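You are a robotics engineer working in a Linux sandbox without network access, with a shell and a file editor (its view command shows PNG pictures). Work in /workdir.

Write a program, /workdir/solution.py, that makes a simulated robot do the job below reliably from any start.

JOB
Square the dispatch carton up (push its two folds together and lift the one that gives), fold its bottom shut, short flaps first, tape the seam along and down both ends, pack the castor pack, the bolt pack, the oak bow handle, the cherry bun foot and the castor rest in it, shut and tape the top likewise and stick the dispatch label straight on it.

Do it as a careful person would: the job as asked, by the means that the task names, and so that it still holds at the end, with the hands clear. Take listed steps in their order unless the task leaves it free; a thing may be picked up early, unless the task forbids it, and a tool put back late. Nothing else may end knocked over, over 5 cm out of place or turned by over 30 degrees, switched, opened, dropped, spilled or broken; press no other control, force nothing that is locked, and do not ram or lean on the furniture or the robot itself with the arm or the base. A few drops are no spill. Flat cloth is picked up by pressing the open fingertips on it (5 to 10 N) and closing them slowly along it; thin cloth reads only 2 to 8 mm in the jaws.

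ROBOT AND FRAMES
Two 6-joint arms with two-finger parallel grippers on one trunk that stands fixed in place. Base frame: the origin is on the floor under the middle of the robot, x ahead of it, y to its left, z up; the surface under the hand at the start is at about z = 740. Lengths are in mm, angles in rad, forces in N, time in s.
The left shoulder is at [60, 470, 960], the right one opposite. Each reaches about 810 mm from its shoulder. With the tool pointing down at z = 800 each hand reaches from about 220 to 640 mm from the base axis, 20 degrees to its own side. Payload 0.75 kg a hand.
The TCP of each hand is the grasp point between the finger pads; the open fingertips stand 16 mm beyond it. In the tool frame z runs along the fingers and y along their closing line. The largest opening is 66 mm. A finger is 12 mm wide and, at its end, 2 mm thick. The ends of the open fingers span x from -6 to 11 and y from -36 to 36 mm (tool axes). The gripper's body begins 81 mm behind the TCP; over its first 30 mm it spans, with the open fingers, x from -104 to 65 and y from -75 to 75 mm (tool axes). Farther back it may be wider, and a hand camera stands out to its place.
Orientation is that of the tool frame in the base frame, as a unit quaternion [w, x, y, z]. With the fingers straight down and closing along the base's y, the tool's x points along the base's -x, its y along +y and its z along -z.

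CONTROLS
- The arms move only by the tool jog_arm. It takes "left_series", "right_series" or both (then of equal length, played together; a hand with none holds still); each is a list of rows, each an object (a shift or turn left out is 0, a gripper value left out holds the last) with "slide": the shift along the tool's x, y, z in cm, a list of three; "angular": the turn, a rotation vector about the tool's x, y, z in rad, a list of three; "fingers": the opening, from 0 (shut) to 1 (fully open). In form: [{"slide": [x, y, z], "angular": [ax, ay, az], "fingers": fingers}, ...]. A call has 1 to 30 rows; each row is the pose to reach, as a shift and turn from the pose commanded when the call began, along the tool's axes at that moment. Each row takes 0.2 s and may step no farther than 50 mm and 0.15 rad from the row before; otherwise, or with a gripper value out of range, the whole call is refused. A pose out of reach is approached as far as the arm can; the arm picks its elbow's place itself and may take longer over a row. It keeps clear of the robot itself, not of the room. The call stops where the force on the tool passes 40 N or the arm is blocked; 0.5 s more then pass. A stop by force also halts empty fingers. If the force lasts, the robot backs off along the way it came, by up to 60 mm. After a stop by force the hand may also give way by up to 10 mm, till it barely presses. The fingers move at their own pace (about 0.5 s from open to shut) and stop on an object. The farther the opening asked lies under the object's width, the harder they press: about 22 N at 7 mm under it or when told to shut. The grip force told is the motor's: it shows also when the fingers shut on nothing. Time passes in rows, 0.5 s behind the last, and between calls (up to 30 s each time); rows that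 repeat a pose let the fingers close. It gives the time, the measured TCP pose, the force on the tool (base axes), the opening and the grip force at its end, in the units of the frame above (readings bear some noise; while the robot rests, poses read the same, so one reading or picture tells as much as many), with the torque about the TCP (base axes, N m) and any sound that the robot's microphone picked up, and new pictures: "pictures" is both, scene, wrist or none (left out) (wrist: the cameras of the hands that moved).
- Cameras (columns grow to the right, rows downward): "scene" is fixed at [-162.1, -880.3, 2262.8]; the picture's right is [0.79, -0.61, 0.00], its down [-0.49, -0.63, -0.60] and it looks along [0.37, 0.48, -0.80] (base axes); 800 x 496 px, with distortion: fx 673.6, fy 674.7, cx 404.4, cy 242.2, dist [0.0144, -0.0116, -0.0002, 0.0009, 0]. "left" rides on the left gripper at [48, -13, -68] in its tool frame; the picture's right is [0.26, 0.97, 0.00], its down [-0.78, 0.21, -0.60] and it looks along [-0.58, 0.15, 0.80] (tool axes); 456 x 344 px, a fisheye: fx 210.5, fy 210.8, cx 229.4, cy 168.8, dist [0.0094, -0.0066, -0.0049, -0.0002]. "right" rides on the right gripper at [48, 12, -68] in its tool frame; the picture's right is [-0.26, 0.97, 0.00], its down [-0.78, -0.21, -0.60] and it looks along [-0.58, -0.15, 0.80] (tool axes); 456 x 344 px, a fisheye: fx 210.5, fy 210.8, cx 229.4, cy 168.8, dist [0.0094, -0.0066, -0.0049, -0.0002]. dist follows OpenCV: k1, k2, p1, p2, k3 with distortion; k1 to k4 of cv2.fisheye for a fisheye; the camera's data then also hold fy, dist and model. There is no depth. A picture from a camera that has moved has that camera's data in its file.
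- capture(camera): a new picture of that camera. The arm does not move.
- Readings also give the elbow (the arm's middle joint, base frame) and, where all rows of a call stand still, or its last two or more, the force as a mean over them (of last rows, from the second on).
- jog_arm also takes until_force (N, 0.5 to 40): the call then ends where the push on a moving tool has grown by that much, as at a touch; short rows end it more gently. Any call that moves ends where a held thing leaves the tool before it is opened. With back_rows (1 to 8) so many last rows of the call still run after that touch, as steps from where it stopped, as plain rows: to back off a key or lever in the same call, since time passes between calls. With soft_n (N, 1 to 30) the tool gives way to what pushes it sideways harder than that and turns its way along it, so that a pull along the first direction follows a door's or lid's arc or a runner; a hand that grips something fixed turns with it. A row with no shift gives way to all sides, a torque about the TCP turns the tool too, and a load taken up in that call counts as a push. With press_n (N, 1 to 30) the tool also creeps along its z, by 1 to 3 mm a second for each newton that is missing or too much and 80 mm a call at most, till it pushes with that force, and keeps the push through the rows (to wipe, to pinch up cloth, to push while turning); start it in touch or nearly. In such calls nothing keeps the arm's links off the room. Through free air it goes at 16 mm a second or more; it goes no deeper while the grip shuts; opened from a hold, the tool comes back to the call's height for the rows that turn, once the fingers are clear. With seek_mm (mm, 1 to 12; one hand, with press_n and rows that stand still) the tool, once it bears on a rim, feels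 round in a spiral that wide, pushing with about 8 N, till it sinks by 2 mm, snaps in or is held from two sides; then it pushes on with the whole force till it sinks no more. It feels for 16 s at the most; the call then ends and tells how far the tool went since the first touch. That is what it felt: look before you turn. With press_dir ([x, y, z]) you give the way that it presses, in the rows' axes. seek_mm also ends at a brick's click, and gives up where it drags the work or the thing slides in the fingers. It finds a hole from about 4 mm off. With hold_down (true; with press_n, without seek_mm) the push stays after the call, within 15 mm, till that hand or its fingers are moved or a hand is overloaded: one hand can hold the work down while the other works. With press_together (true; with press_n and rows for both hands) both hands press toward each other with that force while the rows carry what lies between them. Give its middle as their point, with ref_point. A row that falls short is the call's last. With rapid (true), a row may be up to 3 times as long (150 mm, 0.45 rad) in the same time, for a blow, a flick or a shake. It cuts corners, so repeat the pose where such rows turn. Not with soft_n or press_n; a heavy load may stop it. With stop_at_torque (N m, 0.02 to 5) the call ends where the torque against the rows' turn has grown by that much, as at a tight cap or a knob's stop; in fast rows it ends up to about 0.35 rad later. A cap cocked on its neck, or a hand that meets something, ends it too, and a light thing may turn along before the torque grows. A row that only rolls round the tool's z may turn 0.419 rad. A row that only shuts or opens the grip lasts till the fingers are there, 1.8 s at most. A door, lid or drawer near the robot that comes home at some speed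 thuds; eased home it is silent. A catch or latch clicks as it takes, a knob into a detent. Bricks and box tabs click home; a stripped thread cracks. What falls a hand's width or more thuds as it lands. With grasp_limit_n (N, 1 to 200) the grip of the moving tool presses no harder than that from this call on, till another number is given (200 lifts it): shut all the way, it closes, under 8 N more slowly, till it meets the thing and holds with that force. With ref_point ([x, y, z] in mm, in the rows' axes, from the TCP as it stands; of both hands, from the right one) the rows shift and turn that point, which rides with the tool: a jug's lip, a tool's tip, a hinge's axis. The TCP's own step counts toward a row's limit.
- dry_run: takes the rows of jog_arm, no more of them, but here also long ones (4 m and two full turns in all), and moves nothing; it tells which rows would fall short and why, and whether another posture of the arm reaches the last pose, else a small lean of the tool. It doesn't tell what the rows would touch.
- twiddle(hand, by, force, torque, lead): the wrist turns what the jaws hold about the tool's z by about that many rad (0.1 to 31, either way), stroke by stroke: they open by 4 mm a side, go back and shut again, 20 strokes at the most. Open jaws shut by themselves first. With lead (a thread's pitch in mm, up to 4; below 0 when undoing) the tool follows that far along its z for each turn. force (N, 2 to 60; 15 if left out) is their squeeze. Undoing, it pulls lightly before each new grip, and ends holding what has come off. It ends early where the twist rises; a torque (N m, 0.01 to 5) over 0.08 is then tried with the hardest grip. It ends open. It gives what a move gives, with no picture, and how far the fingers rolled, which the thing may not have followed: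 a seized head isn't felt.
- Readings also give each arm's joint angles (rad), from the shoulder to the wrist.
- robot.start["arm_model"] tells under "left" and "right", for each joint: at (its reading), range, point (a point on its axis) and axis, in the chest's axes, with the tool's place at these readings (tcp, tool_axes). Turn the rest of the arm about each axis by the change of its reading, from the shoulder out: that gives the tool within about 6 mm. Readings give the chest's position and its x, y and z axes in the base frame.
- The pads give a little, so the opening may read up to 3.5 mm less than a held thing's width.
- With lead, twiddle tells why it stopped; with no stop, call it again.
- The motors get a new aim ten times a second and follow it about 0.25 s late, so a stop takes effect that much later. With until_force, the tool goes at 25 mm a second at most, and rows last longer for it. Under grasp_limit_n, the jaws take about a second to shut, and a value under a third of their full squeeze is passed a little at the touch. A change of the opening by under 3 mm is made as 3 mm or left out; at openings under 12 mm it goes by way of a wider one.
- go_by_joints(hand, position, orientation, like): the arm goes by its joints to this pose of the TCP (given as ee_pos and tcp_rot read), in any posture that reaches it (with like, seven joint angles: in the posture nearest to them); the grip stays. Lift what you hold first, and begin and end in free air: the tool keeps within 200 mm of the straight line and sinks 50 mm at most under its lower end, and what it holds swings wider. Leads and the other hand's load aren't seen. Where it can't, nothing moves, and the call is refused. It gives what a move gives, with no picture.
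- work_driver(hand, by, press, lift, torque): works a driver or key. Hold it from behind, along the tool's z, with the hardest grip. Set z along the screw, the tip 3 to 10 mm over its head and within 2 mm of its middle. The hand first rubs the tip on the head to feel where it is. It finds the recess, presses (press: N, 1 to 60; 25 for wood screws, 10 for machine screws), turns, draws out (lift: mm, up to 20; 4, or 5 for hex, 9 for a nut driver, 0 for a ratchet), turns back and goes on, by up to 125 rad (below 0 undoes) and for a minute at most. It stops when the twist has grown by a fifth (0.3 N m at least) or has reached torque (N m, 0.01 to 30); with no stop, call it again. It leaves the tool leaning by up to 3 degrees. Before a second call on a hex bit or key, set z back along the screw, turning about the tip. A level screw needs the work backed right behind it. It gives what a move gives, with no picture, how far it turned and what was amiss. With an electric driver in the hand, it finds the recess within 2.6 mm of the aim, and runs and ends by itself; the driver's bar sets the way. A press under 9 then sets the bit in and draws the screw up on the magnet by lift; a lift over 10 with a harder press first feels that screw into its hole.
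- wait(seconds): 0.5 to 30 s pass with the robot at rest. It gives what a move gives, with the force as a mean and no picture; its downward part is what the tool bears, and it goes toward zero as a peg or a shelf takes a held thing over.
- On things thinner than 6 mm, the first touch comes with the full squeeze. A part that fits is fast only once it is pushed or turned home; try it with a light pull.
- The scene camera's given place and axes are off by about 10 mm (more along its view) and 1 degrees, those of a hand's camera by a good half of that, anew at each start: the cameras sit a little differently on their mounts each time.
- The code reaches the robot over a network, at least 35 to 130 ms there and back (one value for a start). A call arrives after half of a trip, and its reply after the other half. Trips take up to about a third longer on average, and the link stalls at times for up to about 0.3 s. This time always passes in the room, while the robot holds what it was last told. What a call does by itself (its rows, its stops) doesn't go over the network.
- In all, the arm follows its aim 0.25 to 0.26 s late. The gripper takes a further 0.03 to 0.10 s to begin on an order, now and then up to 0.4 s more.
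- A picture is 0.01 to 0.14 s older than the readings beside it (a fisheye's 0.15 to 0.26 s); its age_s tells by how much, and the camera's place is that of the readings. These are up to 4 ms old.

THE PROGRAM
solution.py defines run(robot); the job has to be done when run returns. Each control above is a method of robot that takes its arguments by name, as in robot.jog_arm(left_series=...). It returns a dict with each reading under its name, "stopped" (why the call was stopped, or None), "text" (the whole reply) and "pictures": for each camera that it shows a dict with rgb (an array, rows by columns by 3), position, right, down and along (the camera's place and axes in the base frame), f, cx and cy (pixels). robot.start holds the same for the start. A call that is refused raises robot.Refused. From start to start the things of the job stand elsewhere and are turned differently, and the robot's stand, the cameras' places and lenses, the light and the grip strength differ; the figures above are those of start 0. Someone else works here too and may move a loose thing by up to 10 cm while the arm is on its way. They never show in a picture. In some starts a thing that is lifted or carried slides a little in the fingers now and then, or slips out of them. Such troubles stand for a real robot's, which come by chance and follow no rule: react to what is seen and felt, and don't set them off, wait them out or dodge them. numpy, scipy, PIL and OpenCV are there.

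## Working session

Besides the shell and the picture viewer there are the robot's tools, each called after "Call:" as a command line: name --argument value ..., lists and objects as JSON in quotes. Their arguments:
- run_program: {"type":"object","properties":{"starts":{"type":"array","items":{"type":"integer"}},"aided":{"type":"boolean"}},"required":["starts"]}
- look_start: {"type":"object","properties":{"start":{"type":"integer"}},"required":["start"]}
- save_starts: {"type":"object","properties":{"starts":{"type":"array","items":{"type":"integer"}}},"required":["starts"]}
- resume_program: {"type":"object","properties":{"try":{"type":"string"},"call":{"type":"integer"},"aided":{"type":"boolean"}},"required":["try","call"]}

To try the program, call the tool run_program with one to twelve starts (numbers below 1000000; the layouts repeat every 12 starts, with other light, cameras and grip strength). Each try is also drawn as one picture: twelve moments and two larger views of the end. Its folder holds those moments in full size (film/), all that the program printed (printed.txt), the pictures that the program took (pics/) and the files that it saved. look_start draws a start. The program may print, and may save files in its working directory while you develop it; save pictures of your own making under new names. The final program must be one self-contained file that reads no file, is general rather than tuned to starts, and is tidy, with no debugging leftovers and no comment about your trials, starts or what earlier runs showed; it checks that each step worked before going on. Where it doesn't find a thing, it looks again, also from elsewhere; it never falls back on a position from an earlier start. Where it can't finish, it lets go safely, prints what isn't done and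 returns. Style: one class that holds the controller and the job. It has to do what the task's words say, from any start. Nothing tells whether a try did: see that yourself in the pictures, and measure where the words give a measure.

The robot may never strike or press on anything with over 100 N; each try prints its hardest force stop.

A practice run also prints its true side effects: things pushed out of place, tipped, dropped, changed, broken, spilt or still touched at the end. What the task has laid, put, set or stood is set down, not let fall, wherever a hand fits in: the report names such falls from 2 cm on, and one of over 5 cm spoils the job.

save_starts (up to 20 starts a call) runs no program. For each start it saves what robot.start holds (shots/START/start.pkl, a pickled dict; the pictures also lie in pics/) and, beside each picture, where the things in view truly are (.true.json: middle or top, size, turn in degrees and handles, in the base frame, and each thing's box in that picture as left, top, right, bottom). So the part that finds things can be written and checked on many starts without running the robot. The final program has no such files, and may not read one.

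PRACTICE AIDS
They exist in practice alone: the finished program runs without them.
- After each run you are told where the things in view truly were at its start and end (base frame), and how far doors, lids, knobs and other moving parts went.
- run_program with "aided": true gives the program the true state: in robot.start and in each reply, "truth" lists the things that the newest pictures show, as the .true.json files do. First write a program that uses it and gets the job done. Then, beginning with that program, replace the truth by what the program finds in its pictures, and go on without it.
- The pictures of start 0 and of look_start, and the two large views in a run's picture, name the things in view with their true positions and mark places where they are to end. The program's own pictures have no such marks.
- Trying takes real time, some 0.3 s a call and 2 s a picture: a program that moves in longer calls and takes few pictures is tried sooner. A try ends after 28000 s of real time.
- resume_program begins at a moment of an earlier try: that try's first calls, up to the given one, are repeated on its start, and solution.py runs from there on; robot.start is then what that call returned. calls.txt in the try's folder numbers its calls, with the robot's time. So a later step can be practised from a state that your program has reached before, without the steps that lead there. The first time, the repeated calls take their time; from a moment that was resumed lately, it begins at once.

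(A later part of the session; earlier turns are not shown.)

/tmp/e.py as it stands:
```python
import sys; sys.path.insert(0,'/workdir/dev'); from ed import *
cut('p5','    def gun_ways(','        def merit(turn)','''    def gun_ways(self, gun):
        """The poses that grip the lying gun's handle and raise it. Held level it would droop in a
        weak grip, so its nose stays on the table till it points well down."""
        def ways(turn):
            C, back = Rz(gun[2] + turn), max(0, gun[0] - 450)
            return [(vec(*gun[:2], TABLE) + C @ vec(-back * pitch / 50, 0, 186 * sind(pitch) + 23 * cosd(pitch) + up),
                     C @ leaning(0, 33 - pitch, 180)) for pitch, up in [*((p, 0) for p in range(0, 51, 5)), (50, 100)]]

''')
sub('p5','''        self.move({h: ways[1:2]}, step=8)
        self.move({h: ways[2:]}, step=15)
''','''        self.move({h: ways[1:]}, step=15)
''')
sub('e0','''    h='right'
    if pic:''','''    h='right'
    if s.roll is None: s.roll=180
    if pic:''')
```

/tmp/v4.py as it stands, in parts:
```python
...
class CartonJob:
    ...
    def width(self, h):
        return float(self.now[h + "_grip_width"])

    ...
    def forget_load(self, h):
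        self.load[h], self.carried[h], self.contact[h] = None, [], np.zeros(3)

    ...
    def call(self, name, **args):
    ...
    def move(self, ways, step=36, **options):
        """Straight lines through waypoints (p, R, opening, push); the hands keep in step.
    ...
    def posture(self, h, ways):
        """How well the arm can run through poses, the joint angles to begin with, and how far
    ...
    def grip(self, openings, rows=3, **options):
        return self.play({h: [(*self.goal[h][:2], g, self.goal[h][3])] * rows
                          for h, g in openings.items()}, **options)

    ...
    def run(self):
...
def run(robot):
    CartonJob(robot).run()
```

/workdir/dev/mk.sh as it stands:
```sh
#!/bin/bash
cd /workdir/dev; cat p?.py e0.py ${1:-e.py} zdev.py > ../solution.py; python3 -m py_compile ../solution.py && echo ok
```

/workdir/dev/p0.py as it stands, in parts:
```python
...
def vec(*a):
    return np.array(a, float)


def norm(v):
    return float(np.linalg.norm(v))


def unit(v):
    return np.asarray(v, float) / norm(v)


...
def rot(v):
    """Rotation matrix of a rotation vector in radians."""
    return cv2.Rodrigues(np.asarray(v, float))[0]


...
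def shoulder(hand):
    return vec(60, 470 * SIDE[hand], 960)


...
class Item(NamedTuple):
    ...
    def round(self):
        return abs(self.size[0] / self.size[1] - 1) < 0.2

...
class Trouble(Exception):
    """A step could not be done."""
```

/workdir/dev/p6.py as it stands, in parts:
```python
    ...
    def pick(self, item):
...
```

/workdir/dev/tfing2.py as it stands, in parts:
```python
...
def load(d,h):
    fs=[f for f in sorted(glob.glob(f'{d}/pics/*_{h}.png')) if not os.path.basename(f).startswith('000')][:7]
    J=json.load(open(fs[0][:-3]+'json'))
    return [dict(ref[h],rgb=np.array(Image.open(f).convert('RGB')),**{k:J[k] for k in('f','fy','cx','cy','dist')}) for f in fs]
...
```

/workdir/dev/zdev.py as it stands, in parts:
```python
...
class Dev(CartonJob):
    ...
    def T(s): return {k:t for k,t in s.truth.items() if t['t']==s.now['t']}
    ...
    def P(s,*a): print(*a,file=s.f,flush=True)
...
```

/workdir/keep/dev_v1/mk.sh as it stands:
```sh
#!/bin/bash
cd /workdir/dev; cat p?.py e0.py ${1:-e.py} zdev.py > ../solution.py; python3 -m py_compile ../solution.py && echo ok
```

```bash
cd /workdir && sed -n 1,200p dev/zdev.py | head -120; ls runs/*/rec.pkl | tail -5
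```

```text
import pickle, os, sys, traceback, time
np.set_printoptions(precision=1, suppress=True, linewidth=200)
GUNS={k:(t['centre'][0]-38,t['centre'][1]-18,t['yaw']) for k,t in pickle.load(open('/workdir/dev/guns.pkl','rb')).items()}
class Dev(CartonJob):
    mock=property(lambda s:type(s.robot).__name__=='Mock')
    def T(s): return {k:t for k,t in s.truth.items() if t['t']==s.now['t']}
    def ang(s):
        T=s.T(); return next((T[k]['now'] if k!='back wall' else 180-T[k]['now'] for k in('left wall','right wall','back wall') if k in T),-1)
    def __init__(s,robot):
        s.n=0; s.f=open('log.txt','w'); s.rec=[]; s.quiet=False; s.vn=0; s.robot=robot; s.now=dict(robot.start); s.truth={}
        if s.now['t']>0:
            sn=[pickle.load(open(f,'rb')) for f in open('/workdir/dev/resume.txt').read().split()[-6:][::-1]]
            d=lambda x:abs(x[0]['t']-s.now['t'])+sum(norm(vec(*x[0][h+'_ee_pos'])-s.now[h+'_ee_pos']) for h in HANDS)
            sn=min(sn,key=d); s.contact={h:np.zeros(3) for h in HANDS}; s.rack=0.; s.spots={}; s.heard=[]; s.flaws=[]; s.packed=0; s.__dict__.update({k:v for k,v in sn[1].items() if k not in('rim','bulk')}); s.packed=s.packed or {}; s.gun_grip=s.gun_grip if s.gun_grip is None else np.r_[s.gun_grip,0][:5]; s.P('resumed',s.n,round(d(sn),1))
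        else: super().__init__(robot)
        s.upd(robot.start)
    def upd(s,r):
        for t in r.get('truth') or []:
            k=t['name'].replace('dispatch ','').replace('carton ',''); o=s.truth.get(k)
            if o and 'now' not in t and k!='inside' and s.now['t']-o['t']<9 and norm(vec(*t['centre'])-o['centre'])>12 and min(norm(s.pose(h)[0]-c) for h in HANDS for c in (t['centre'],o['centre']))>(260 if k=='carton' else 110) and not(k in[i.name for i in ITEMS] and norm(vec(*t['centre'][:2])-s.box[:2])<150): s.P('  MOVED',s.n,k,o['centre'],t['centre'])
            s.truth[k]=dict(t,t=s.now['t'])
    def joints(s,h): return s.plan[h] if s.mock and h in s.plan else super().joints(h)
    def fit_box(s,*a,**k):
        if s.mock: s.former=None; return True
        return super().fit_box(*a,**k)
    def bare_spots(s):
        r=super().bare_spots(); return 0 if s.mock else r
    def measure_gun(s,*a,**k):
        if not s.mock: return super().measure_gun(*a,**k)
        p,R=s.pose('right'); return s.on_box(p+R@s.gun[0])
    def measure_label(s): return (0,0) if s.mock else super().measure_label()
    def label_skew(s):
        try: return super().label_skew()
        except Trouble:
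            if s.mock: return 0
            raise
    def let_go(s):
        s.P('Traceback',*[f'{f.name}:{f.lineno}' for f in traceback.extract_tb(sys.exc_info()[2])],repr(sys.exc_info()[1])); super().let_go()
    def pick(s,item):
        s.item=item.grip; super().pick(item)
    def fit_item(s,cams,item,x,*a):
        if not s.mock:
            r=super().fit_item(cams,item,x,*a); t=s.T().get(item.name)
            if t and r[1]>.55 and len(cams)==1: s.P('   item',s.n,item.name[:8],r[0],'q%.2f'%r[1],'err',r[0][:2]-t['centre'][:2],'%.1f'%wrap(r[0][2]-t['yaw'],180))
            return r
        t=s.truth[item.name]; return s.__dict__.get('pulled',{}).get(item.name,vec(*t['centre'][:2],t['yaw'])),1
    def locate(s,cams,model,x,*a):
        if not s.mock: return super().locate(cams,model,x,*a)
        if model is gun_solids: return vec(*GUNS.get(s.layout,(450,-360,0))),1
        if model is flat_solids: return x,1
        t=s.truth['label']; return vec(*t['centre'][:2],t['yaw']+90,0)[:len(x)],1
    layout=property(lambda s:s.robot.layout)
    def calibrate(s):
        if not s.mock:
            f=super().calibrate(); s.P('cal',f,*[np.degrees(x) for x in s.offset.values()]); return f
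        b=s.truth['front bottom flap']; a=wrap(heading(b['axis'])-90,180); return vec(*(vec(*b['centre'])+Rz(a)@X*94)[:2],a)
    @property
    def tb(s):
        try: s._tb=s.truebox()
        except Exception: pass
        return s.__dict__.get('_tb',s.box)
    def pull_closer(s,item,spot,far):
        r=super().pull_closer(item,spot,far); s.__dict__.setdefault('pulled',{})[item.name]=r; return r
    def width(s,h): return max(super().width(h),22 if h=='right' else s.__dict__.get('item',0)) if s.mock else super().width(h)
    def truebox(s):
        if s.mock: return s.box
        T=s.T(); c=vec(*T['carton']['centre'][:2]); a=Rz(T['carton']['yaw'])@X; hd=s.box[2]+wrap(heading(a)-s.box[2],180); n=(Rz(hd)@Y)[:2]
        w=[vec(*T[k]['centre'][:2]) for k in('left wall','right wall','back wall') if k in T]
        n=n*np.sign((w[0]-c)@n); m=c+87*n
        if 'back wall' in T: m=(c+T['back wall']['centre'][:2])/2
        return vec(*(m+s.gauge),hd)
    gauge=vec(0,0)
    def snap(s):
        if s.mock: return
        d={k:v for k,v in s.__dict__.items() if k not in('robot','f','rec','now') and not callable(v)}
        os.makedirs('snaps',exist_ok=True); pickle.dump(({k:v for k,v in s.now.items() if k!='pictures'},d),open('snaps/%d.pkl'%s.n,'wb'))
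    def P(s,*a): print(*a,file=s.f,flush=True)
    def call(s,name,**a):
        r=super().call(name,**a); s.n+=1; s.upd(r); s.rec.append({k:v for k,v in r.items() if k!='pictures'})
        extra=[l for l in r['text'].split('\n') if l and not l.startswith(('left_','right_','t:','chest')) and 'joints allow' not in l and 'stops so far' not in l]
        if extra and name!='capture': s.P('  >>',s.n,' | '.join(extra)[:150])
        return r
    def as_view(s,h,pic):
        v=super().as_view(h,pic); v['truth']={k:t for k,t in s.truth.items() if t['t']==s.now['t']}; v['n']=s.n
        os.makedirs('views',exist_ok=True); pickle.dump((v,s.offset,s.mount),open('views/%03d_%s.pkl'%(s.n,h[0]),'wb'))
        return v
    def tr(s):
        T={k:t for k,t in s.truth.items() if t['t']==s.now['t']}; o=''
        if 'carton' in T: c=T['carton']; o+=f"C{c['centre']} y{c['yaw']} t{c['tilt']} "
        o+='a=%.1f '%s.ang()
        for k,t in sorted(T.items()):
            if 'now' in t and 'wall' not in k and abs(t['now'])>2: o+=''.join(w[0]+(w[1] if w in('back','bottom') else '') for w in k.split()[:2])+f"={t['now']:.0f} "
        return o.replace('.0','')
    def show(s,tag='',hs=()):
        o=f'[{s.n}] {tag} t={s.now["t"]:.1f} '+s.tr()
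        for h in hs:
            h={'l':'left','r':'right'}[h[0]]
            p,R=s.pose(h); c,C=s.goal[h][:2]
            o+=f'\n    {h[0]} p={p} e={p-c} re={np.degrees(rotvec(R@C.T))} F={s.force(h)} g={s.width(h)}'
        s.P(o); s.snap()
    def play(s,*a,**k):
        super().play(*a,**k); ok=True
        if s.mock: s.P('  mock',s.n,*[f'{h[0]}:{np.degrees(s.plan[h]).round().astype(int).tolist()} m{np.degrees(joint_margin(s.plan[h])):.0f}' for h in a[0]])
        if ok: s.rec[-1]['cmd']=dict(s.sent)
        s.snap()
        return ok
def logged(name):
    f=getattr(Dev,name)
    def g(s,*a,**k):
        r=f(s,*a,**k); s.show(name); return r
    setattr(Dev,name,g)
for name in 'square_up tumble shift fold_short_flaps fold_long_flaps seal pack label'.split(): logged(name)
def run(robot):
    s=Dev(robot); t=time.time()
    try: exp(s)
    except Exception: s.P('Traceback',*[f'{f.name}:{f.lineno}' for f in traceback.extract_tb(sys.exc_info()[2])],repr(sys.exc_info()[1]))
    s.P('real %.0f s, sim %.0f s'%(time.time()-t,s.now['t'])); pickle.dump(s.rec,open('rec.pkl','wb'))
runs/114_start112/rec.pkl
runs/115_start100/rec.pkl
runs/115_start107/rec.pkl
runs/115_start110/rec.pkl
runs/115_start88/rec.pkl
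```

```bash
cd /workdir && python3 - <<'E'
import glob,re,pickle,numpy as np
from scipy.spatial.transform import Rotation as R
for d in sorted(glob.glob('runs/*/rec.pkl'))[-140:]:
    d=d[:-8]
    try: L=open(d+'/log.txt').read()
    except: continue
    if 'resumed' in L: continue
    ns=[int(m) for m in re.findall(r'\[(\d+)\] tumble',L)]
    if len(ns)<2: continue
    rec=pickle.load(open(d+'/rec.pkl','rb'))
    n=ns[1]; out=[]
    for k in range(n-14,n):
        r=rec[k]
        if 'left_ee_pos' not in r: continue
        if abs(np.array(r['left_ee_pos'])-r['right_ee_pos'])[1]<290 and r['left_ee_pos'][2]<900 and not out:
            for h in('left','right'):
                w,x,y,z=r[h+'_tcp_rot']; out.append(np.round(R.from_quat([x,y,z,w]).as_matrix()[:,0],1))
    print(d,n,out)
E
```

```text
runs/072_start13 158 [array([-0. ,  0.1, -1. ]), array([ 0. , -0.1, -1. ])]
runs/072_start15 153 []
runs/072_start17 153 [array([ 0. ,  0.1, -1. ]), array([-0. , -0.1, -1. ])]
runs/072_start19 158 []
runs/074_start12 166 [array([-0.1,  0.2, -1. ]), array([ 0. , -0.1, -1. ])]
runs/074_start14 166 [array([ 0. ,  0.2, -1. ]), array([ 0. , -0.1, -1. ])]
runs/074_start16 166 [array([ 0.1,  0.2, -1. ]), array([ 0. , -0.1, -1. ])]
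runs/074_start20 171 [array([ 0. ,  0.1, -1. ]), array([ 0.1, -0.1, -1. ])]
runs/076_start18 168 [array([ 0. ,  0.2, -1. ]), array([-0.1, -0.1, -1. ])]
runs/076_start21 168 [array([ 0.1,  0.2, -1. ]), array([-0. , -0.1, -1. ])]
runs/076_start22 168 [array([ 0.1,  0.1, -1. ]), array([ 0. , -0.1, -1. ])]
runs/076_start25 173 [array([-0. ,  0.1, -1. ]), array([ 0. , -0.1, -1. ])]
runs/076_start27 168 []
runs/076_start29 168 [array([ 0. ,  0.1, -1. ]), array([-0. , -0.1, -1. ])]
runs/081_start14 170 [array([ 0. ,  0.1, -1. ]), array([ 0. , -0.2, -1. ])]
runs/081_start23 231 [array([ 0. ,  0.2, -1. ]), array([ 0.1, -0.1, -1. ])]
runs/081_start28 169 [array([ 0.1,  0.2, -1. ]), array([ 0. , -0.1, -1. ])]
runs/081_start30 191 [array([ 0. ,  0.2, -1. ]), array([-0.1, -0.1, -1. ])]
runs/081_start32 236 [array([ 0. ,  0.2, -1. ]), array([ 0.1, -0.1, -1. ])]
runs/085_start23 175 [array([ 0. ,  0.2, -1. ]), array([ 0.1, -0.1, -1. ])]
runs/085_start24 204 [array([-0.1,  0.2, -1. ]), array([ 0. , -0.1, -1. ])]
runs/085_start26 175 [array([ 0. ,  0.2, -1. ]), array([ 0. , -0.1, -1. ])]
runs/085_start31 175 []
runs/085_start33 186 [array([ 0.1,  0.1, -1. ]), array([-0. , -0.1, -1. ])]
runs/085_start34 174 [array([ 0.1,  0.1, -1. ]), array([ 0.1, -0.1, -1. ])]
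runs/085_start35 175 [array([ 0. ,  0.1, -1. ]), array([ 0. , -0.1, -1. ])]
runs/085_start39 176 []
runs/088_start40 174 [array([ 0.1,  0.2, -1. ]), array([ 0. , -0.1, -1. ])]
runs/088_start41 175 [array([ 0. ,  0.1, -1. ]), array([-0. , -0.1, -1. ])]
runs/088_start42 247 [array([ 0. ,  0.2, -1. ]), array([-0.1, -0.1, -1. ])]
runs/088_start43 175 []
runs/088_start44 181 [array([ 0. ,  0.2, -1. ]), array([ 0.1, -0.1, -1. ])]
runs/088_start45 176 [array([ 0.1,  0.1, -1. ]), array([-0. , -0.1, -1. ])]
runs/088_start46 181 [array([ 0.1,  0.1, -1. ]), array([ 0. , -0.1, -1. ])]
runs/088_start47 175 [array([ 0. ,  0.2, -1. ]), array([ 0. , -0.1, -1. ])]
runs/092_start48 179 [array([-0.1,  0.1, -1. ]), array([ 0. , -0.1, -1. ])]
runs/092_start49 180 [array([-0. ,  0.1, -1. ]), array([ 0. , -0.1, -1. ])]
runs/092_start50 299 [array([ 0. ,  0.1, -1. ]), array([ 0. , -0.1, -1. ])]
runs/092_start51 174 []
runs/092_start52 175 [array([ 0.1,  0.2, -1. ]), array([ 0. , -0.1, -1. ])]
runs/092_start53 176 [array([ 0. ,  0.1, -1. ]), array([-0. , -0.1, -1. ])]
runs/092_start54 295 [array([ 0. ,  0.2, -1. ]), array([-0.1, -0.1, -1. ])]
runs/092_start55 175 []
runs/092_start56 180 [array([ 0. ,  0.1, -1. ]), array([ 0.1, -0.1, -1. ])]
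runs/092_start57 175 [array([ 0.1,  0.1, -1. ]), array([-0. , -0.1, -1. ])]
runs/092_start58 176 [array([ 0.1,  0.1, -1. ]), array([ 0. , -0.1, -1. ])]
runs/092_start59 174 [array([ 0. ,  0.2, -1. ]), array([ 0. , -0.1, -1. ])]
runs/097_start60 173 [array([-0.1,  0.2, -1. ]), array([ 0. , -0.1, -1. ])]
runs/097_start61 179 [array([-0. ,  0.1, -1. ]), array([ 0. , -0.1, -1. ])]
runs/097_start62 172 [array([ 0. ,  0.2, -1. ]), array([ 0. , -0.1, -1. ])]
runs/097_start63 177 []
runs/097_start64 174 [array([ 0.1,  0.2, -1. ]), array([ 0. , -0.1, -1. ])]
runs/097_start65 174 [array([ 0. ,  0.1, -1. ]), array([-0. , -0.1, -1. ])]
runs/097_start66 172 [array([ 0. ,  0.2, -1. ]), array([-0.1, -0.1, -1. ])]
runs/097_start67 172 []
runs/097_start68 180 [array([ 0. ,  0.2, -1. ]), array([ 0.1, -0.1, -1. ])]
runs/097_start69 201 [array([ 0.1,  0.2, -1. ]), array([-0. , -0.1, -1. ])]
runs/097_start70 180 [array([ 0.1,  0.1, -1. ]), array([ 0. , -0.1, -1. ])]
runs/097_start71 236 [array([ 0. ,  0.2, -1. ]), array([ 0. , -0.1, -1. ])]
runs/104_start75 195 []
runs/104_start76 193 [array([ 0.1,  0.2, -1. ]), array([ 0. , -0.1, -1. ])]
runs/104_start78 195 [array([ 0. ,  0.2, -1. ]), array([-0.1, -0.1, -1. ])]
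```

```bash
cd /workdir && cat dev/p6.py dev/p8.py dev/e_drop.py dev/e0.py dev/e.py dev/e_cal.py; cat runs/111_start115/printed.txt
```

```text
    # ------------------------------------------------------------ packing

    def fit_item(self, cams, item, x, span):
        def model(x):
            return lying(item.shape, x)

        middle = vec(*x[:2], TABLE + item.size[2] / 2)
        cams = [cam for cam in cams if sample(cam["mask"], project(cam, middle[None]))[0] > 0.5] or cams
        x = search(cams, model, x, item.tint, span, [0] if item.round else range(0, 180, 12))
        scale = min(cam["f"] / norm(cam["p"] - middle) for cam in cams)
        reaches = np.unique(np.maximum(scale * vec(0, 3.5, 7, 14), 3).round())[::-1]
        x, share = fit(cams, model, x, item.tint, vec(20, 20, 0.1 if item.round else 20), reaches, 4)
        return x, share - 0.1 / len(cams) ** 2

    def spot_item(self, cams, item):
        """The place on the table that looks most like an item, and how well it fits."""
        spots = grid(np.arange(200, 800, 8), np.arange(-150, 620, 8), [TABLE + 25])
        spots = spots[[gap(spot[None], self.box, self.bulk) > 15 and norm(spot - shoulder("left")) < 840
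                       for spot in spots]]
        ring, score = lathe((item.size[0] / 2 + 14, 0))[::2], 0
        for cam in cams:
            image = tinted(cam["rgb"], item.tint, 2)
            around = np.percentile(sample(image, project(cam, spots[:, None] + ring)), 65, axis=1)
            score = np.maximum(score, sample(image * cam["mask"], project(cam, spots)) - np.maximum(around, 0))
        found = [(None, 0)]
        while len(found) < 9 and score.max() > 22:
            peak = spots[score.argmax()]
            score[np.linalg.norm(spots - peak, axis=1) < 45] = 0
            found.append(self.fit_item(cams, item, np.r_[peak[:2], 0], item.size[0] / 2))
        self.cands = sorted(found, key=lambda f: -f[1])[:3]
        return max(found, key=lambda f: f[1])

    def survey(self, items):
        """Look over the table's left part till the first of these items is found."""
        cams = []
        for target, eye in (((430, 330), (390, 330, 1100)), ((600, 260), (500, 260, 1080)),
                            ((350, 250), (330, 300, 1060)), ((480, 450), (420, 430, 1080)),
                            ((620, 80), (500, 180, 1100)), ((250, 120), (280, 220, 1080))):
            cam, = self.peek(vec(*target, TABLE), {"left": vec(*eye)}, 18)
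            cams.append(dict(cam, mask=cam["mask"] * ~fill(cam, self.solids, 5)))
            if len(cams) < 2:
                continue
            for item in items:
                spot, share = self.spot_item(cams, item)
                self.spots[item.name] = spot if share > 0.62 - 0.03 * len(cams) else None
            if self.spots[items[0].name] is not None:
                return
        spot, share = max((self.spot_item(cams, other) for other in items[0].fallen), key=lambda found: found[1])
        self.spots[items[0].name] = spot if share > 0.55 else None

    def best_grasp(self, item, spot):
        """How good the best grasp of an item is, its two poses above and round the item, and where
        the middle of the item's underside then lies in the tool."""
        high = 10 + min(12, item.shape[0][:, 2].max() / 3)
        others = [(self.spots[other.name], other.size * (0.5, 0.5, 1)) for other in ITEMS
                  if other.name != item.name and self.spots.get(other.name) is not None]
        options = []
        for head in spot[2] + np.arange(0, 360, 20 if item.round else 180):
            for side in (0,) if item.round else (0, -12, 12):
                R = Rz(head) @ Rx(side) @ leaning(0, item.lean)
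                p = vec(*spot[:2], TABLE + high) - 6 * R[:, 2]
                ways, hand = [(p - 75 * R[:, 2], R), (p, R)], p + HAND_OUTLINE @ R.T
                room = min([20, gap(hand, self.box, self.bulk), *(gap(hand, *other) for other in others)])
                merit = self.posture("left", ways)[0]
                options.append((merit - abs(side) / 200 + (room - 20) / 100, merit > 0.03, ways))
        _, possible, ways = max(options, key=lambda option: option[0] + option[1])
        return possible, ways, 6 * Z - high * leaning(0, item.lean)[2]

    def pull_closer(self, item, spot, far):
        """Bring an item from the edge of the reach to where the hand can take it from above: a pack
        that lies crosswise is raked by its far edge, anything else is gripped."""
        h, out = "left", heading(spot[:2] - shoulder("left")[:2])
        askew = 0 if item.round else wrap(spot[2] - out, 180)
        rake = item.size[1] > 30 and abs(askew) > 50
        turn = wrap(askew + 90, 180) if rake else askew - np.clip(askew, -30, 30) * (item.size[1] < 30)
        ahead, back = Rz(out + turn) @ X, -far * Rz(out) @ X
        tip = vec(*spot[:2], TABLE + 12) + rake * (ahead * (item.size[1] / 2 + 4) + (item.size[2] - 12) * Z)
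        for lean in range(12, 41, 2):
            R = Rz(out + turn) @ Rx(-min(10, lean - 12) * sind(turn)) @ leaning(0, lean)
            if self.posture(h, [at_tip(tip + 45 * Z, R), at_tip(tip, R)])[0] > 0.05:
                break
        self.P('pull', item.name, rake, lean, turn, far)
        opening, push = (36, -4 * Z) if rake else (FULL_OPEN, None)
        self.swing({h: [at_tip(tip + 90 * Z - 25 * ahead, R, opening), at_tip(tip, R), at_tip(tip + back, R)]})
        self.move({h: [at_tip(tip + 45 * Z, R)]}, step=20)
        self.move({h: [at_tip(tip, R, opening, push)]}, step=12)
        if not rake:
            self.grip({h: 0}, 6, grasp_limit_n=GENTLE)
        self.move({h: [at_tip(tip + back, R, None, push)]}, step=12)
        self.grip({h: opening})
        self.move({h: [at_tip(tip + back + 90 * Z, R)]}, step=20)
        return spot + back

    def close_in(self, upright):
        """Bring the hand over an item, where a close look confirms it; returns the item as it lies."""
        h, item, spot = "left", upright, self.spots[upright.name]
        for _ in range(5):
            possible, ways, _ = self.best_grasp(item, spot)
            if not possible:
                home = unit(shoulder(h) * (1, 1, 0) - spot * (1, 1, 0))
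                far = next((far for far in range(10, 200, 10) if self.best_grasp(item, spot + far * home)[0]), 150)
                spot = self.pull_closer(item, spot, far + 15)
                continue
            self.swing({h: [(*ways[0], FULL_OPEN), ways[1]]}, hold=1)
            before, cams = spot, [self.sight(h)]
            item, spot, share = upright, *self.fit_item(cams, upright, before, 36)
            for other in upright.fallen if share < 0.75 else ():
                place, rival = self.fit_item(cams, other, before, 36)
                if rival > max(0.6, share + 0.15 * (item is upright)):
                    item, spot, share = other, place, rival
            if share < 0.45:
                raise Trouble(f"the {item.name} is not where it was")
            possible, (_, (_, R)), _ = self.best_grasp(item, spot)
            if possible and norm(spot[:2] - before[:2]) < 15 and norm(rotvec(R @ self.goal[h][1].T)) < 1:
                self.spots[item.name] = spot
                return item
        raise Trouble(f"the {item.name} is out of reach")

    def pick(self, item):
        h, (_, (above, (p, R)), sole) = "left", self.best_grasp(item, self.spots[item.name])
        self.move({h: [above, (p, R)]}, step=15)
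        if self.pose(h)[0][2] > p[2] + 8:
            raise Trouble(f"a finger came down on the {item.name}")
        self.grip({h: 0}, 6, grasp_limit_n=GENTLE)
        self.P('   grip %.1f' % self.width(h), self.now['left_finger_force'], self.pose(h)[0] - p)
        if abs(self.width(h) - item.grip) > 7:
            self.grip({h: FULL_OPEN})
            raise Trouble(f"the {item.name} was not gripped properly")
        self.carried[h] = sole + grid([-55, 55], [-25, 25], [0])
        self.move({h: [(p + 60 * Z, R)]}, step=15)

    def stow(self, item):
        """Set the held item down in the carton. The gripper's rail has to stay in the middle of the
        opening, so the hand tilts to reach the sides."""
        h, (along, across), base, half = "left", item.place, self.packed.get(item.on, 0), item.size[1] / 2
        sole = self.carried[h].mean(0)
        rail = vec(0, 0, -96) - sole
        tilt = min(range(36), key=lambda t: abs(norm(rail) * sind(t) + half * (1 - cosd(t)) - abs(across)))

        def way(k, up):
            R = Rx(k * tilt * np.sign(across)) @ leaning(180, 24 + k * (lean - 24))
            bottom = vec(k * along, -(R @ rail)[1], FLOOR + base + half * sind(tilt) + up)
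            return self.finger(bottom + R @ (TIP * Z - sole), R, None)

        def shove(across, up):
            return self.finger((along, across, FLOOR + up), Rx(across / 2.1) @ leaning(180, 20))

        over, lean = self.rim + FLAP + 55 - base, item.lean
        p, R = self.goal[h][:2]
        home = shoulder(h)[:2] - p[:2]
        self.move({h: [(vec(*(p[:2] + unit(home) * max(0, norm(home) - 480)), way(0, over)[0][2]), R)]}, step=25)
        if not self.fit_box([self.sight("right")]):
            self.find_box()
        while lean < item.lean + 10 and self.posture(h, [way(1, 95 - base), way(1, -3)])[2] < 0.04:
            lean += 2
        self.swing({h: [way(0, over)[:2], way(1, 0)]})
        self.move({h: [way(1, 95 - base)]}, step=15)
        self.make_up(h)
        self.move({h: [way(1, 15)]}, step=10)
        width = self.width(h)
        if width < item.grip - 8:
            raise Trouble(f"the {item.name} has slipped out")
        with suppress(Trouble):         # touching down can shift the item in the fingers, which ends the move
            self.move({h: [way(1, -3)]}, step=10)
        self.P('   down', self.pose(h)[0] - way(1, -3)[0])
        self.grip({h: min(FULL_OPEN, width + 12)})
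        self.forget_load(h)
        self.packed[item.name] = item.size[2]
        p, R = self.goal[h][:2]
        self.move({h: [(p - 32 * R[:, 2], R), way(1, 50)]}, step=15)
        if item.shoved_to:
            edge = item.shoved_to + half + 6
            self.move({h: [shove(*at) for at in ((20, 60), (60, 50), (60, 16), (edge, 16), (edge + 12, 50))]}, step=12)
        self.move({h: [way(1, 95 - base), way(0, over)]}, step=15)
        self.trim[h] = np.zeros(6)
        self.P(self.n, item.name, IT(self))

    def pack_item(self, item):
        """Where an item has slipped out over the carton and is nowhere on the table, packing goes on."""
        h, over, held = "left", False, item
        for attempt in range(6):
            try:
                if not self.holds(h):
                    if attempt or self.spots.get(item.name) is None:
                        self.survey(ITEMS[len(self.packed):])
                    if self.spots[item.name] is None:
                        if over:
                            self.packed[item.name] = item.size[2]
                            self.flaws.append(f"the {item.name} was not set down; it fell out over the carton")
                        break
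                    held = self.close_in(item)
                    self.pick(held)
                self.stow(held)
            except Trouble as trouble:
                over = gap(self.tip(h)[None], self.box, self.bulk + 100 * Z) < 0
                self.break_off(trouble)
                if self.width(h) < held.grip - 8:
                    self.forget_load(h)
                self.find_box()
            if item.name in self.packed:
                break
        if item.name not in self.packed:
            raise Trouble(f"the {item.name} could not be packed")
        self.spots[item.name] = None

    def pack(self):
        self.bring_to(MIDDLE)
        for item in ITEMS:
            self.pack_item(item)
        self.grip({"left": FULL_OPEN}, 1, grasp_limit_n=200)
        self.find_box()

    # ------------------------------------------------------------ the job

    def shut(self):
        """Fold the upper end of the standing carton shut, short flaps first."""
        self.insist(self.fold_short_flaps)
        self.insist(self.fold_long_flaps)

    def lay_tape(self):
        self.return_gun()
        self.bring_to(BENCH)
        self.take_gun()
        self.find_box()
        if not self.is_at(BENCH, 40):
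            raise Trouble("the carton has moved")
        self.tape()

    def return_gun(self):
        if not self.gun_rest:
            return
        if self.width("right") < HANDLE / 2 or not self.holds("right"):
            self.forget_load("right")
            self.take_gun()
        self.put_gun_back()

    def seal(self):
        """Tape the upper end, and go over it again where that has left gaps."""
        for _ in range(3):
            self.insist(self.lay_tape, tries=4)
            self.insist(self.return_gun)
            if not self.insist(self.bare_spots):
                return
            self.P('  !! bare')
        self.flaws.append(f"the tape on the {('bottom', 'top')[self.upper]} has gaps")

    def close_bottom(self):
        self.turn_to(180)
        self.shut()

    def turn_over(self):
        self.bring_to(MIDDLE)
        self.turn_to(0)

    def put_label_on(self):
        if not self.holds("right"):
            self.bring_to(DESK)
        if not self.label_laid:
            if not self.holds("right"):
                self.take_label()
            self.find_box()
            self.lay_label()
        self.rub_label()
        return self.label_skew()

    def label(self):
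        if self.insist(self.put_label_on) > 8:
            self.flaws.append("the label lies askew")

    def let_go(self):
        """Put down what the hands hold, as well as can be, and take them clear."""
        self.draw_back()
        try:
            if self.gun_rest and self.width("right") > HANDLE / 2:
                self.put_gun_back()
            if self.holds("left"):
                sole, R = self.carried["left"].mean(0), leaning(0, 12)
                ways = [(vec(400, 330, TABLE + up) - R @ sole, R) for up in (150, 0)]
                self.swing({"left": ways})
                self.move({"left": ways[1:]}, step=10)
            self.grip({h: FULL_OPEN for h in HANDS})
        except Trouble:
            pass
        self.draw_back()

    def run(self):
        steps = (("square the carton up", self.square_up), ("fold its bottom shut", self.close_bottom),
                 ("tape the bottom", self.seal), ("stand it upright", self.turn_over), ("pack it", self.pack),
                 ("fold its top shut", self.shut), ("tape the top", self.seal), ("label it", self.label))
        for k, (_, step) in enumerate(steps):
            try:
                step()
            except Trouble as trouble:
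                self.let_go()
                self.flaws.append(f"stopped because {trouble}; still to do: {', '.join(s for s, _ in steps[k:])}")
                break
        print(f"Not done: {'; '.join(self.flaws)}." if self.flaws else "The carton is packed, taped and labelled.")
def exp(s):
    h='left'
    rng=np.random.default_rng(int(s.now['t']*10))
    def truth(item):
        s.call('capture',camera='scene'); t=s.T().get(item.name)
        if not t: s.call('capture',camera='left'); t=s.T().get(item.name)
        return t and (t['centre'],t['yaw'],t['tilt'])
    for item in ITEMS[2:]+ITEMS[:2]:
        for up in (0,70,150):
            try:
                s.survey([item]+[i for i in ITEMS if i is not item])
                if s.spots[item.name] is None: s.P('NOT FOUND',s.n,item.name); break
                s.pick(item); p,R=s.goal[h][:2]; a=truth(item)
                home = shoulder(h)[:2] - p[:2]
                if up: s.move({h:[(vec(*(p[:2] + up/150*unit(home) * max(0, norm(home) - 480)),p[2]+up),R)]},step=25)
                s.grip({h:s.width(h)+3.5},3); s.forget_load(h); s.call('wait',seconds=1)
                s.P('DROP',s.n,item.name,60+up,a,'->',truth(item)); s.draw_back(); s.snap()
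            except Trouble as t: s.P('FAIL',s.n,item.name,t,truth(item)); s.forget_load(h); s.draw_back()

    def init_job(self): pass
    def showgun(s,tag): G(s,tag,False)
    def showfit(s,cams,model,best):
        if s.mock: return
        s.P('   fit',s.n,best[0],'q%.2f'%best[1],'err',best[0][:3]-s.truebox() if 'carton' in s.T() and any(k+' wall' in s.T() for k in('left','right','back')) else None,*[fit([c],model,best[0],TAN,vec(30,30,10,.1))[0][:3]-best[0][:3] for c in cams if len(cams)>1])
def see(s,tag):
    s.call('capture',camera='scene'); s.show(tag)
def G(s,tag,pic=True):
    h='right'
    if s.roll is None: s.roll=180
    if pic: s.call('capture',camera='scene')
    g=s.truth.get('red tape gun',dict(centre=(0,0,0),handles=[(1,1,1)])); p,R=s.pose(h); c=R.T@(vec(*g['centre'])-p); k=R.T@(vec(*g['handles'][0])-p)
    tb=s.tb
    d=c-k; u=unit(d*vec(1,0,1)); tw=np.degrees(np.arctan2(-d[1],norm(d[[0,2]])))-10.8
    ut=u*cosd(tw)-Y*sind(tw); vt=-Y*cosd(tw)-u*sind(tw); rt=k+236*ut-33*vt
    s.snap(); B=Rz(-s.box[2]); m=B@(p+R@s.gun[0]-vec(*s.box[:2],TABLE+s.rim)) if hasattr(s,'gun') else ''
    s.P(s.n,tag,'g%.0f tw%.1f'%(np.degrees(np.arctan2(u[0],u[2])),tw),'true',(Rz(-tb[2])@(vec(*g['handles'][0])+R@(rt-k)-vec(*tb[:2],TABLE+s.rim))).round(),'model',np.round(m) if len(m) else '','F',B@s.force(h))
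    if s.mock: u=vec(sind(67),0,cosd(67)); rt=180*u+33*Y
    return rt, np.column_stack([u,-Y,np.cross(u,-Y)])
def IT(s):
    try: b=s.truebox()
    except Exception: return 'no box'
    S=Rz(b[2]); return ' | '.join(f"{n.split()[-1][0]+n[0]} {(S.T@(vec(*t['centre'])-vec(*b[:2],TABLE))).round().astype(int).tolist()} y{wrap(t['yaw']-b[2],180):.0f} t{t['tilt']}" for n,t in s.T().items() if n in [i.name for i in ITEMS] and norm(vec(*t['centre'][:2])-s.box[:2])<150)
def LB(s,tag,pic=True):
    if pic: s.call('capture',camera='scene')
    t=s.T().get('label'); b=s.tb; B=Rz(-s.box[2]); o=vec(*s.box[:2],TABLE+s.rim)
    s.P(s.n,tag,*[f'{h[0]} {(B@(s.tip(h)-o)).round()} F{(B@s.force(h)).round()}' for h in HANDS],'label',t and ((Rz(-b[2])@(vec(*t['centre'])-vec(*b[:2],TABLE+s.rim))).round(),round(wrap(t['yaw']+90-b[2],180)),t['tilt']))
def ITS(s):
    if s.mock: return ''
    s.call('capture',camera='scene'); a=IT(s)
    if 'ho' not in a: s.call('capture',camera='left'); a=IT(s)
    return a+' tip %s'%(s.on_box(s.tip('left'))+s.rim*Z).round()+' F%s'%(Rz(-s.box[2])@s.force('left')).round()
def exp(s):
    s.run()
def exp(s):
    s.flat = np.r_[s.calibrate(), 2]
    s.P('mount', s.mount)
    s.brace()
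    s.P('table', s.on_line('left'))
Setback at 314 s: a move ended early: stopped in row 2 (right hand): the force on the tool passed its limit at 40 N (the readings are from after the stop); the commanded pose is now the measured one.
Setback at 467 s: a move ended early: stopped in row 8 (left hand): the held thing left the tool; the commanded pose is now the measured one.
Setback at 485 s: the oak bow handle is not where it was.
Setback at 505 s: the oak bow handle is not where it was.
Setback at 533 s: the oak bow handle is not where it was.
Setback at 554 s: the oak bow handle is not where it was.
Setback at 574 s: the oak bow handle is not where it was.
Not done: stopped because the oak bow handle could not be packed; still to do: pack it, fold its top shut, tape the top, label it.
```

```bash
cd /workdir && ls runs/116_start115 runs/116_start115/pics | head -30; cat runs/116_start115/printed.txt | head; tail -5 runs/116_start115/solution.py; sed -n 232,250p runs/111_start115/calls.txt
```

```text
runs/116_start115:
a_left.png
a_right.png
a_scene.png
calls.txt
film
film.png
pics
printed.txt
solution.py

runs/116_start115/pics:
200_left.json
200_left.png
201_right.json
201_right.png
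202_scene.json
202_scene.png
{'right_ee_pos': [391.6, -198.9, 946.2], 'right_tcp_rot': [-0.468, 0.552, 0.468, 0.507], 'right_force': [0.4, 0.4, 1.1], 'right_torque': [-0.05, -0.02, 0.02], 'right_grip_width': 43.9, 'right_finger_force': 0.1, 'right_joint angles': [0.234, 0.384, 0.0, 2.239, 1.859, 1.358, 0.538], 'right_elbow': [223.0, -431.0, 1215.8], "right joints allow a turn about the tool's z of": [2.443, -3.491]}
[]
    print({k: s[k] for k in s if k.startswith("right")})
    for c in ("left", "right", "scene"):
        r = robot.capture(camera=c)
        Image.fromarray(r["pictures"][c]["rgb"]).save(f"a_{c}.png")
    print([(t["name"], t["centre"], t.get("tilt"), t.get("yaw"), t.get("handles")) for t in r.get("truth") or [] if "gun" in t["name"]])
232 462.5 s jog_arm
233 464.7 s jog_arm
234 464.8 s capture
235 467.1 s jog_arm
236 468.8 s jog_arm
237 469.5 s go_by_joints
238 470.3 s go_by_joints
239 472.1 s jog_arm
240 472.1 s capture
241 472.2 s capture
242 474.8 s jog_arm
243 474.9 s capture
244 476.6 s jog_arm
245 476.7 s capture
246 485.0 s jog_arm
247 485.1 s capture
248 488.7 s jog_arm
249 489.4 s go_by_joints
250 490.2 s go_by_joints
```

```bash
cd /workdir && cat > dev/e_side.py <<'E'
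def exp(s):
    h='left'; done=set(); pick=s.pick
    want={7:['oak bow handle'],4:['oak bow handle','castor rest'],0:['cherry bun foot','bolt pack']}
    def truth(item):
        s.call('capture',camera='scene'); t=s.T().get(item.name)
        if not t: s.call('capture',camera='left'); t=s.T().get(item.name)
        return t and (t['centre'],t['yaw'],t['tilt'])
    def mine(item):
        pick(item)
        if s.mock or item.name in done or item.name not in ('oak bow handle','castor rest'): return
        done.add(item.name); p,R=s.goal[h][:2]; ax=unit(R[:,0]*vec(1,1,0))
        home=shoulder(h)[:2]-p[:2]; q=vec(*(p[:2]+unit(home)*max(0,norm(home)-520)),p[2]+10)
        ways=max(([(p,R),(q+30*Z,R),(q,rot(np.radians(a)*ax)@R)] for a in (-50,50)),key=lambda w:s.posture(h,w)[0])
        s.move({h:ways[1:]},step=20); s.grip({h:s.width(h)+12},3); s.forget_load(h); s.call('wait',seconds=1)
        s.P('DROP',s.n,item.name,truth(item))
        raise Trouble('test drop')
    s.pick=mine
    s.run()
E
sh dev/mk.sh e_side.py && dev/mall && grep -n "class Item" -A45 dev/p0.py
```

```text
ok
0 real 15 s, sim 694 s
1 real 14 s, sim 713 s
2 real 14 s, sim 677 s
3 real 15 s, sim 680 s
4 real 15 s, sim 681 s
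5 real 14 s, sim 687 s
6 real 15 s, sim 697 s
7 real 15 s, sim 681 s
8 real 15 s, sim 722 s
9 real 15 s, sim 706 s
10 real 15 s, sim 687 s
11 real 15 s, sim 690 s
345:class Item(NamedTuple):
346-    """A thing to pack: its solids (it is gripped by the first), its colour, its width in the fingers,
347-    its place in the carton (along, across), the hand's lean that keeps it between the short flaps,
348-    how far across it is then shoved to make room, and the item that it stands on."""
349-    name: str
350-    shape: list
351-    tint: tuple
352-    grip: float
353-    place: tuple
354-    lean: float = 12
355-    shoved_to: float = 0
356-    on: str = ""
357-
358-    @property
359-    def size(self):
360-        return np.ptp(np.vstack(self.shape), axis=0)
361-
362-    @property
363-    def round(self):
364-        return abs(self.size[0] / self.size[1] - 1) < 0.2
365-
366-    def tipped(self, angle):
367-        """The item as it lies on its side or back, where a fall can leave it."""
368-        solids = [solid @ (Ry if self.round else Rx)(angle).T for solid in self.shape]
369-        corners, (along, across) = np.vstack(solids), self.place
370-        wider = max(0, np.ptp(corners[:, 1]) - self.size[1])
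371-        return self._replace(shape=[solid - (*solids[0].mean(0)[:2], corners[:, 2].min()) for solid in solids],
372-                             grip=np.ptp(solids[0][:, 1]) - 1, place=(along, across - np.sign(across) * wider / 2))
373-
374-    @property
375-    def fallen(self):
376-        return [self.tipped(angle) for angle in (90, 180, 270)]
377-
378-
379-# Tall things stay in the middle, since the short flaps dip into both ends when they are creased.
380-ITEMS = (Item("castor pack", [block(85, 45, 34)], (-0.7, 1.4, -0.7), 44, (-2, -60)),
381-         Item("bolt pack", [block(75, 48, 30)], (-1, 0, 1), 47, (-4, 7), 12, -16),
382-         Item("oak bow handle", [block(110, 14, 12) + 18 * Z, *(block(16, 16, 18) + s * X for s in (-40, 40))],
383-              TAN, 14, (-2, 62), 18),
384-         Item("cherry bun foot", [lathe((20, 0), (27, 10), (27, 20), (22, 38))], (1.3, -2, 0.7), 53, (-1, -12),
385-              on="bolt pack"),
386-         Item("castor rest", [lathe((25, 0), (24, 19))], (0.25, 0.25, 0), 48, (68, 0), -15))
387-FLOOR, GENTLE = 7.5, 8              # the carton's inner floor, and a grip that lets nothing shoot out
388-
389-# The tape gun about the place where it is gripped: ahead, toward the roll's side, and across.
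390-GUN = [lathe((53.8, -22), (53.8, 28.5)) + vec(75, 26, 0), block(127, 19, 34) + vec(-49.5, 0, -17)]
```

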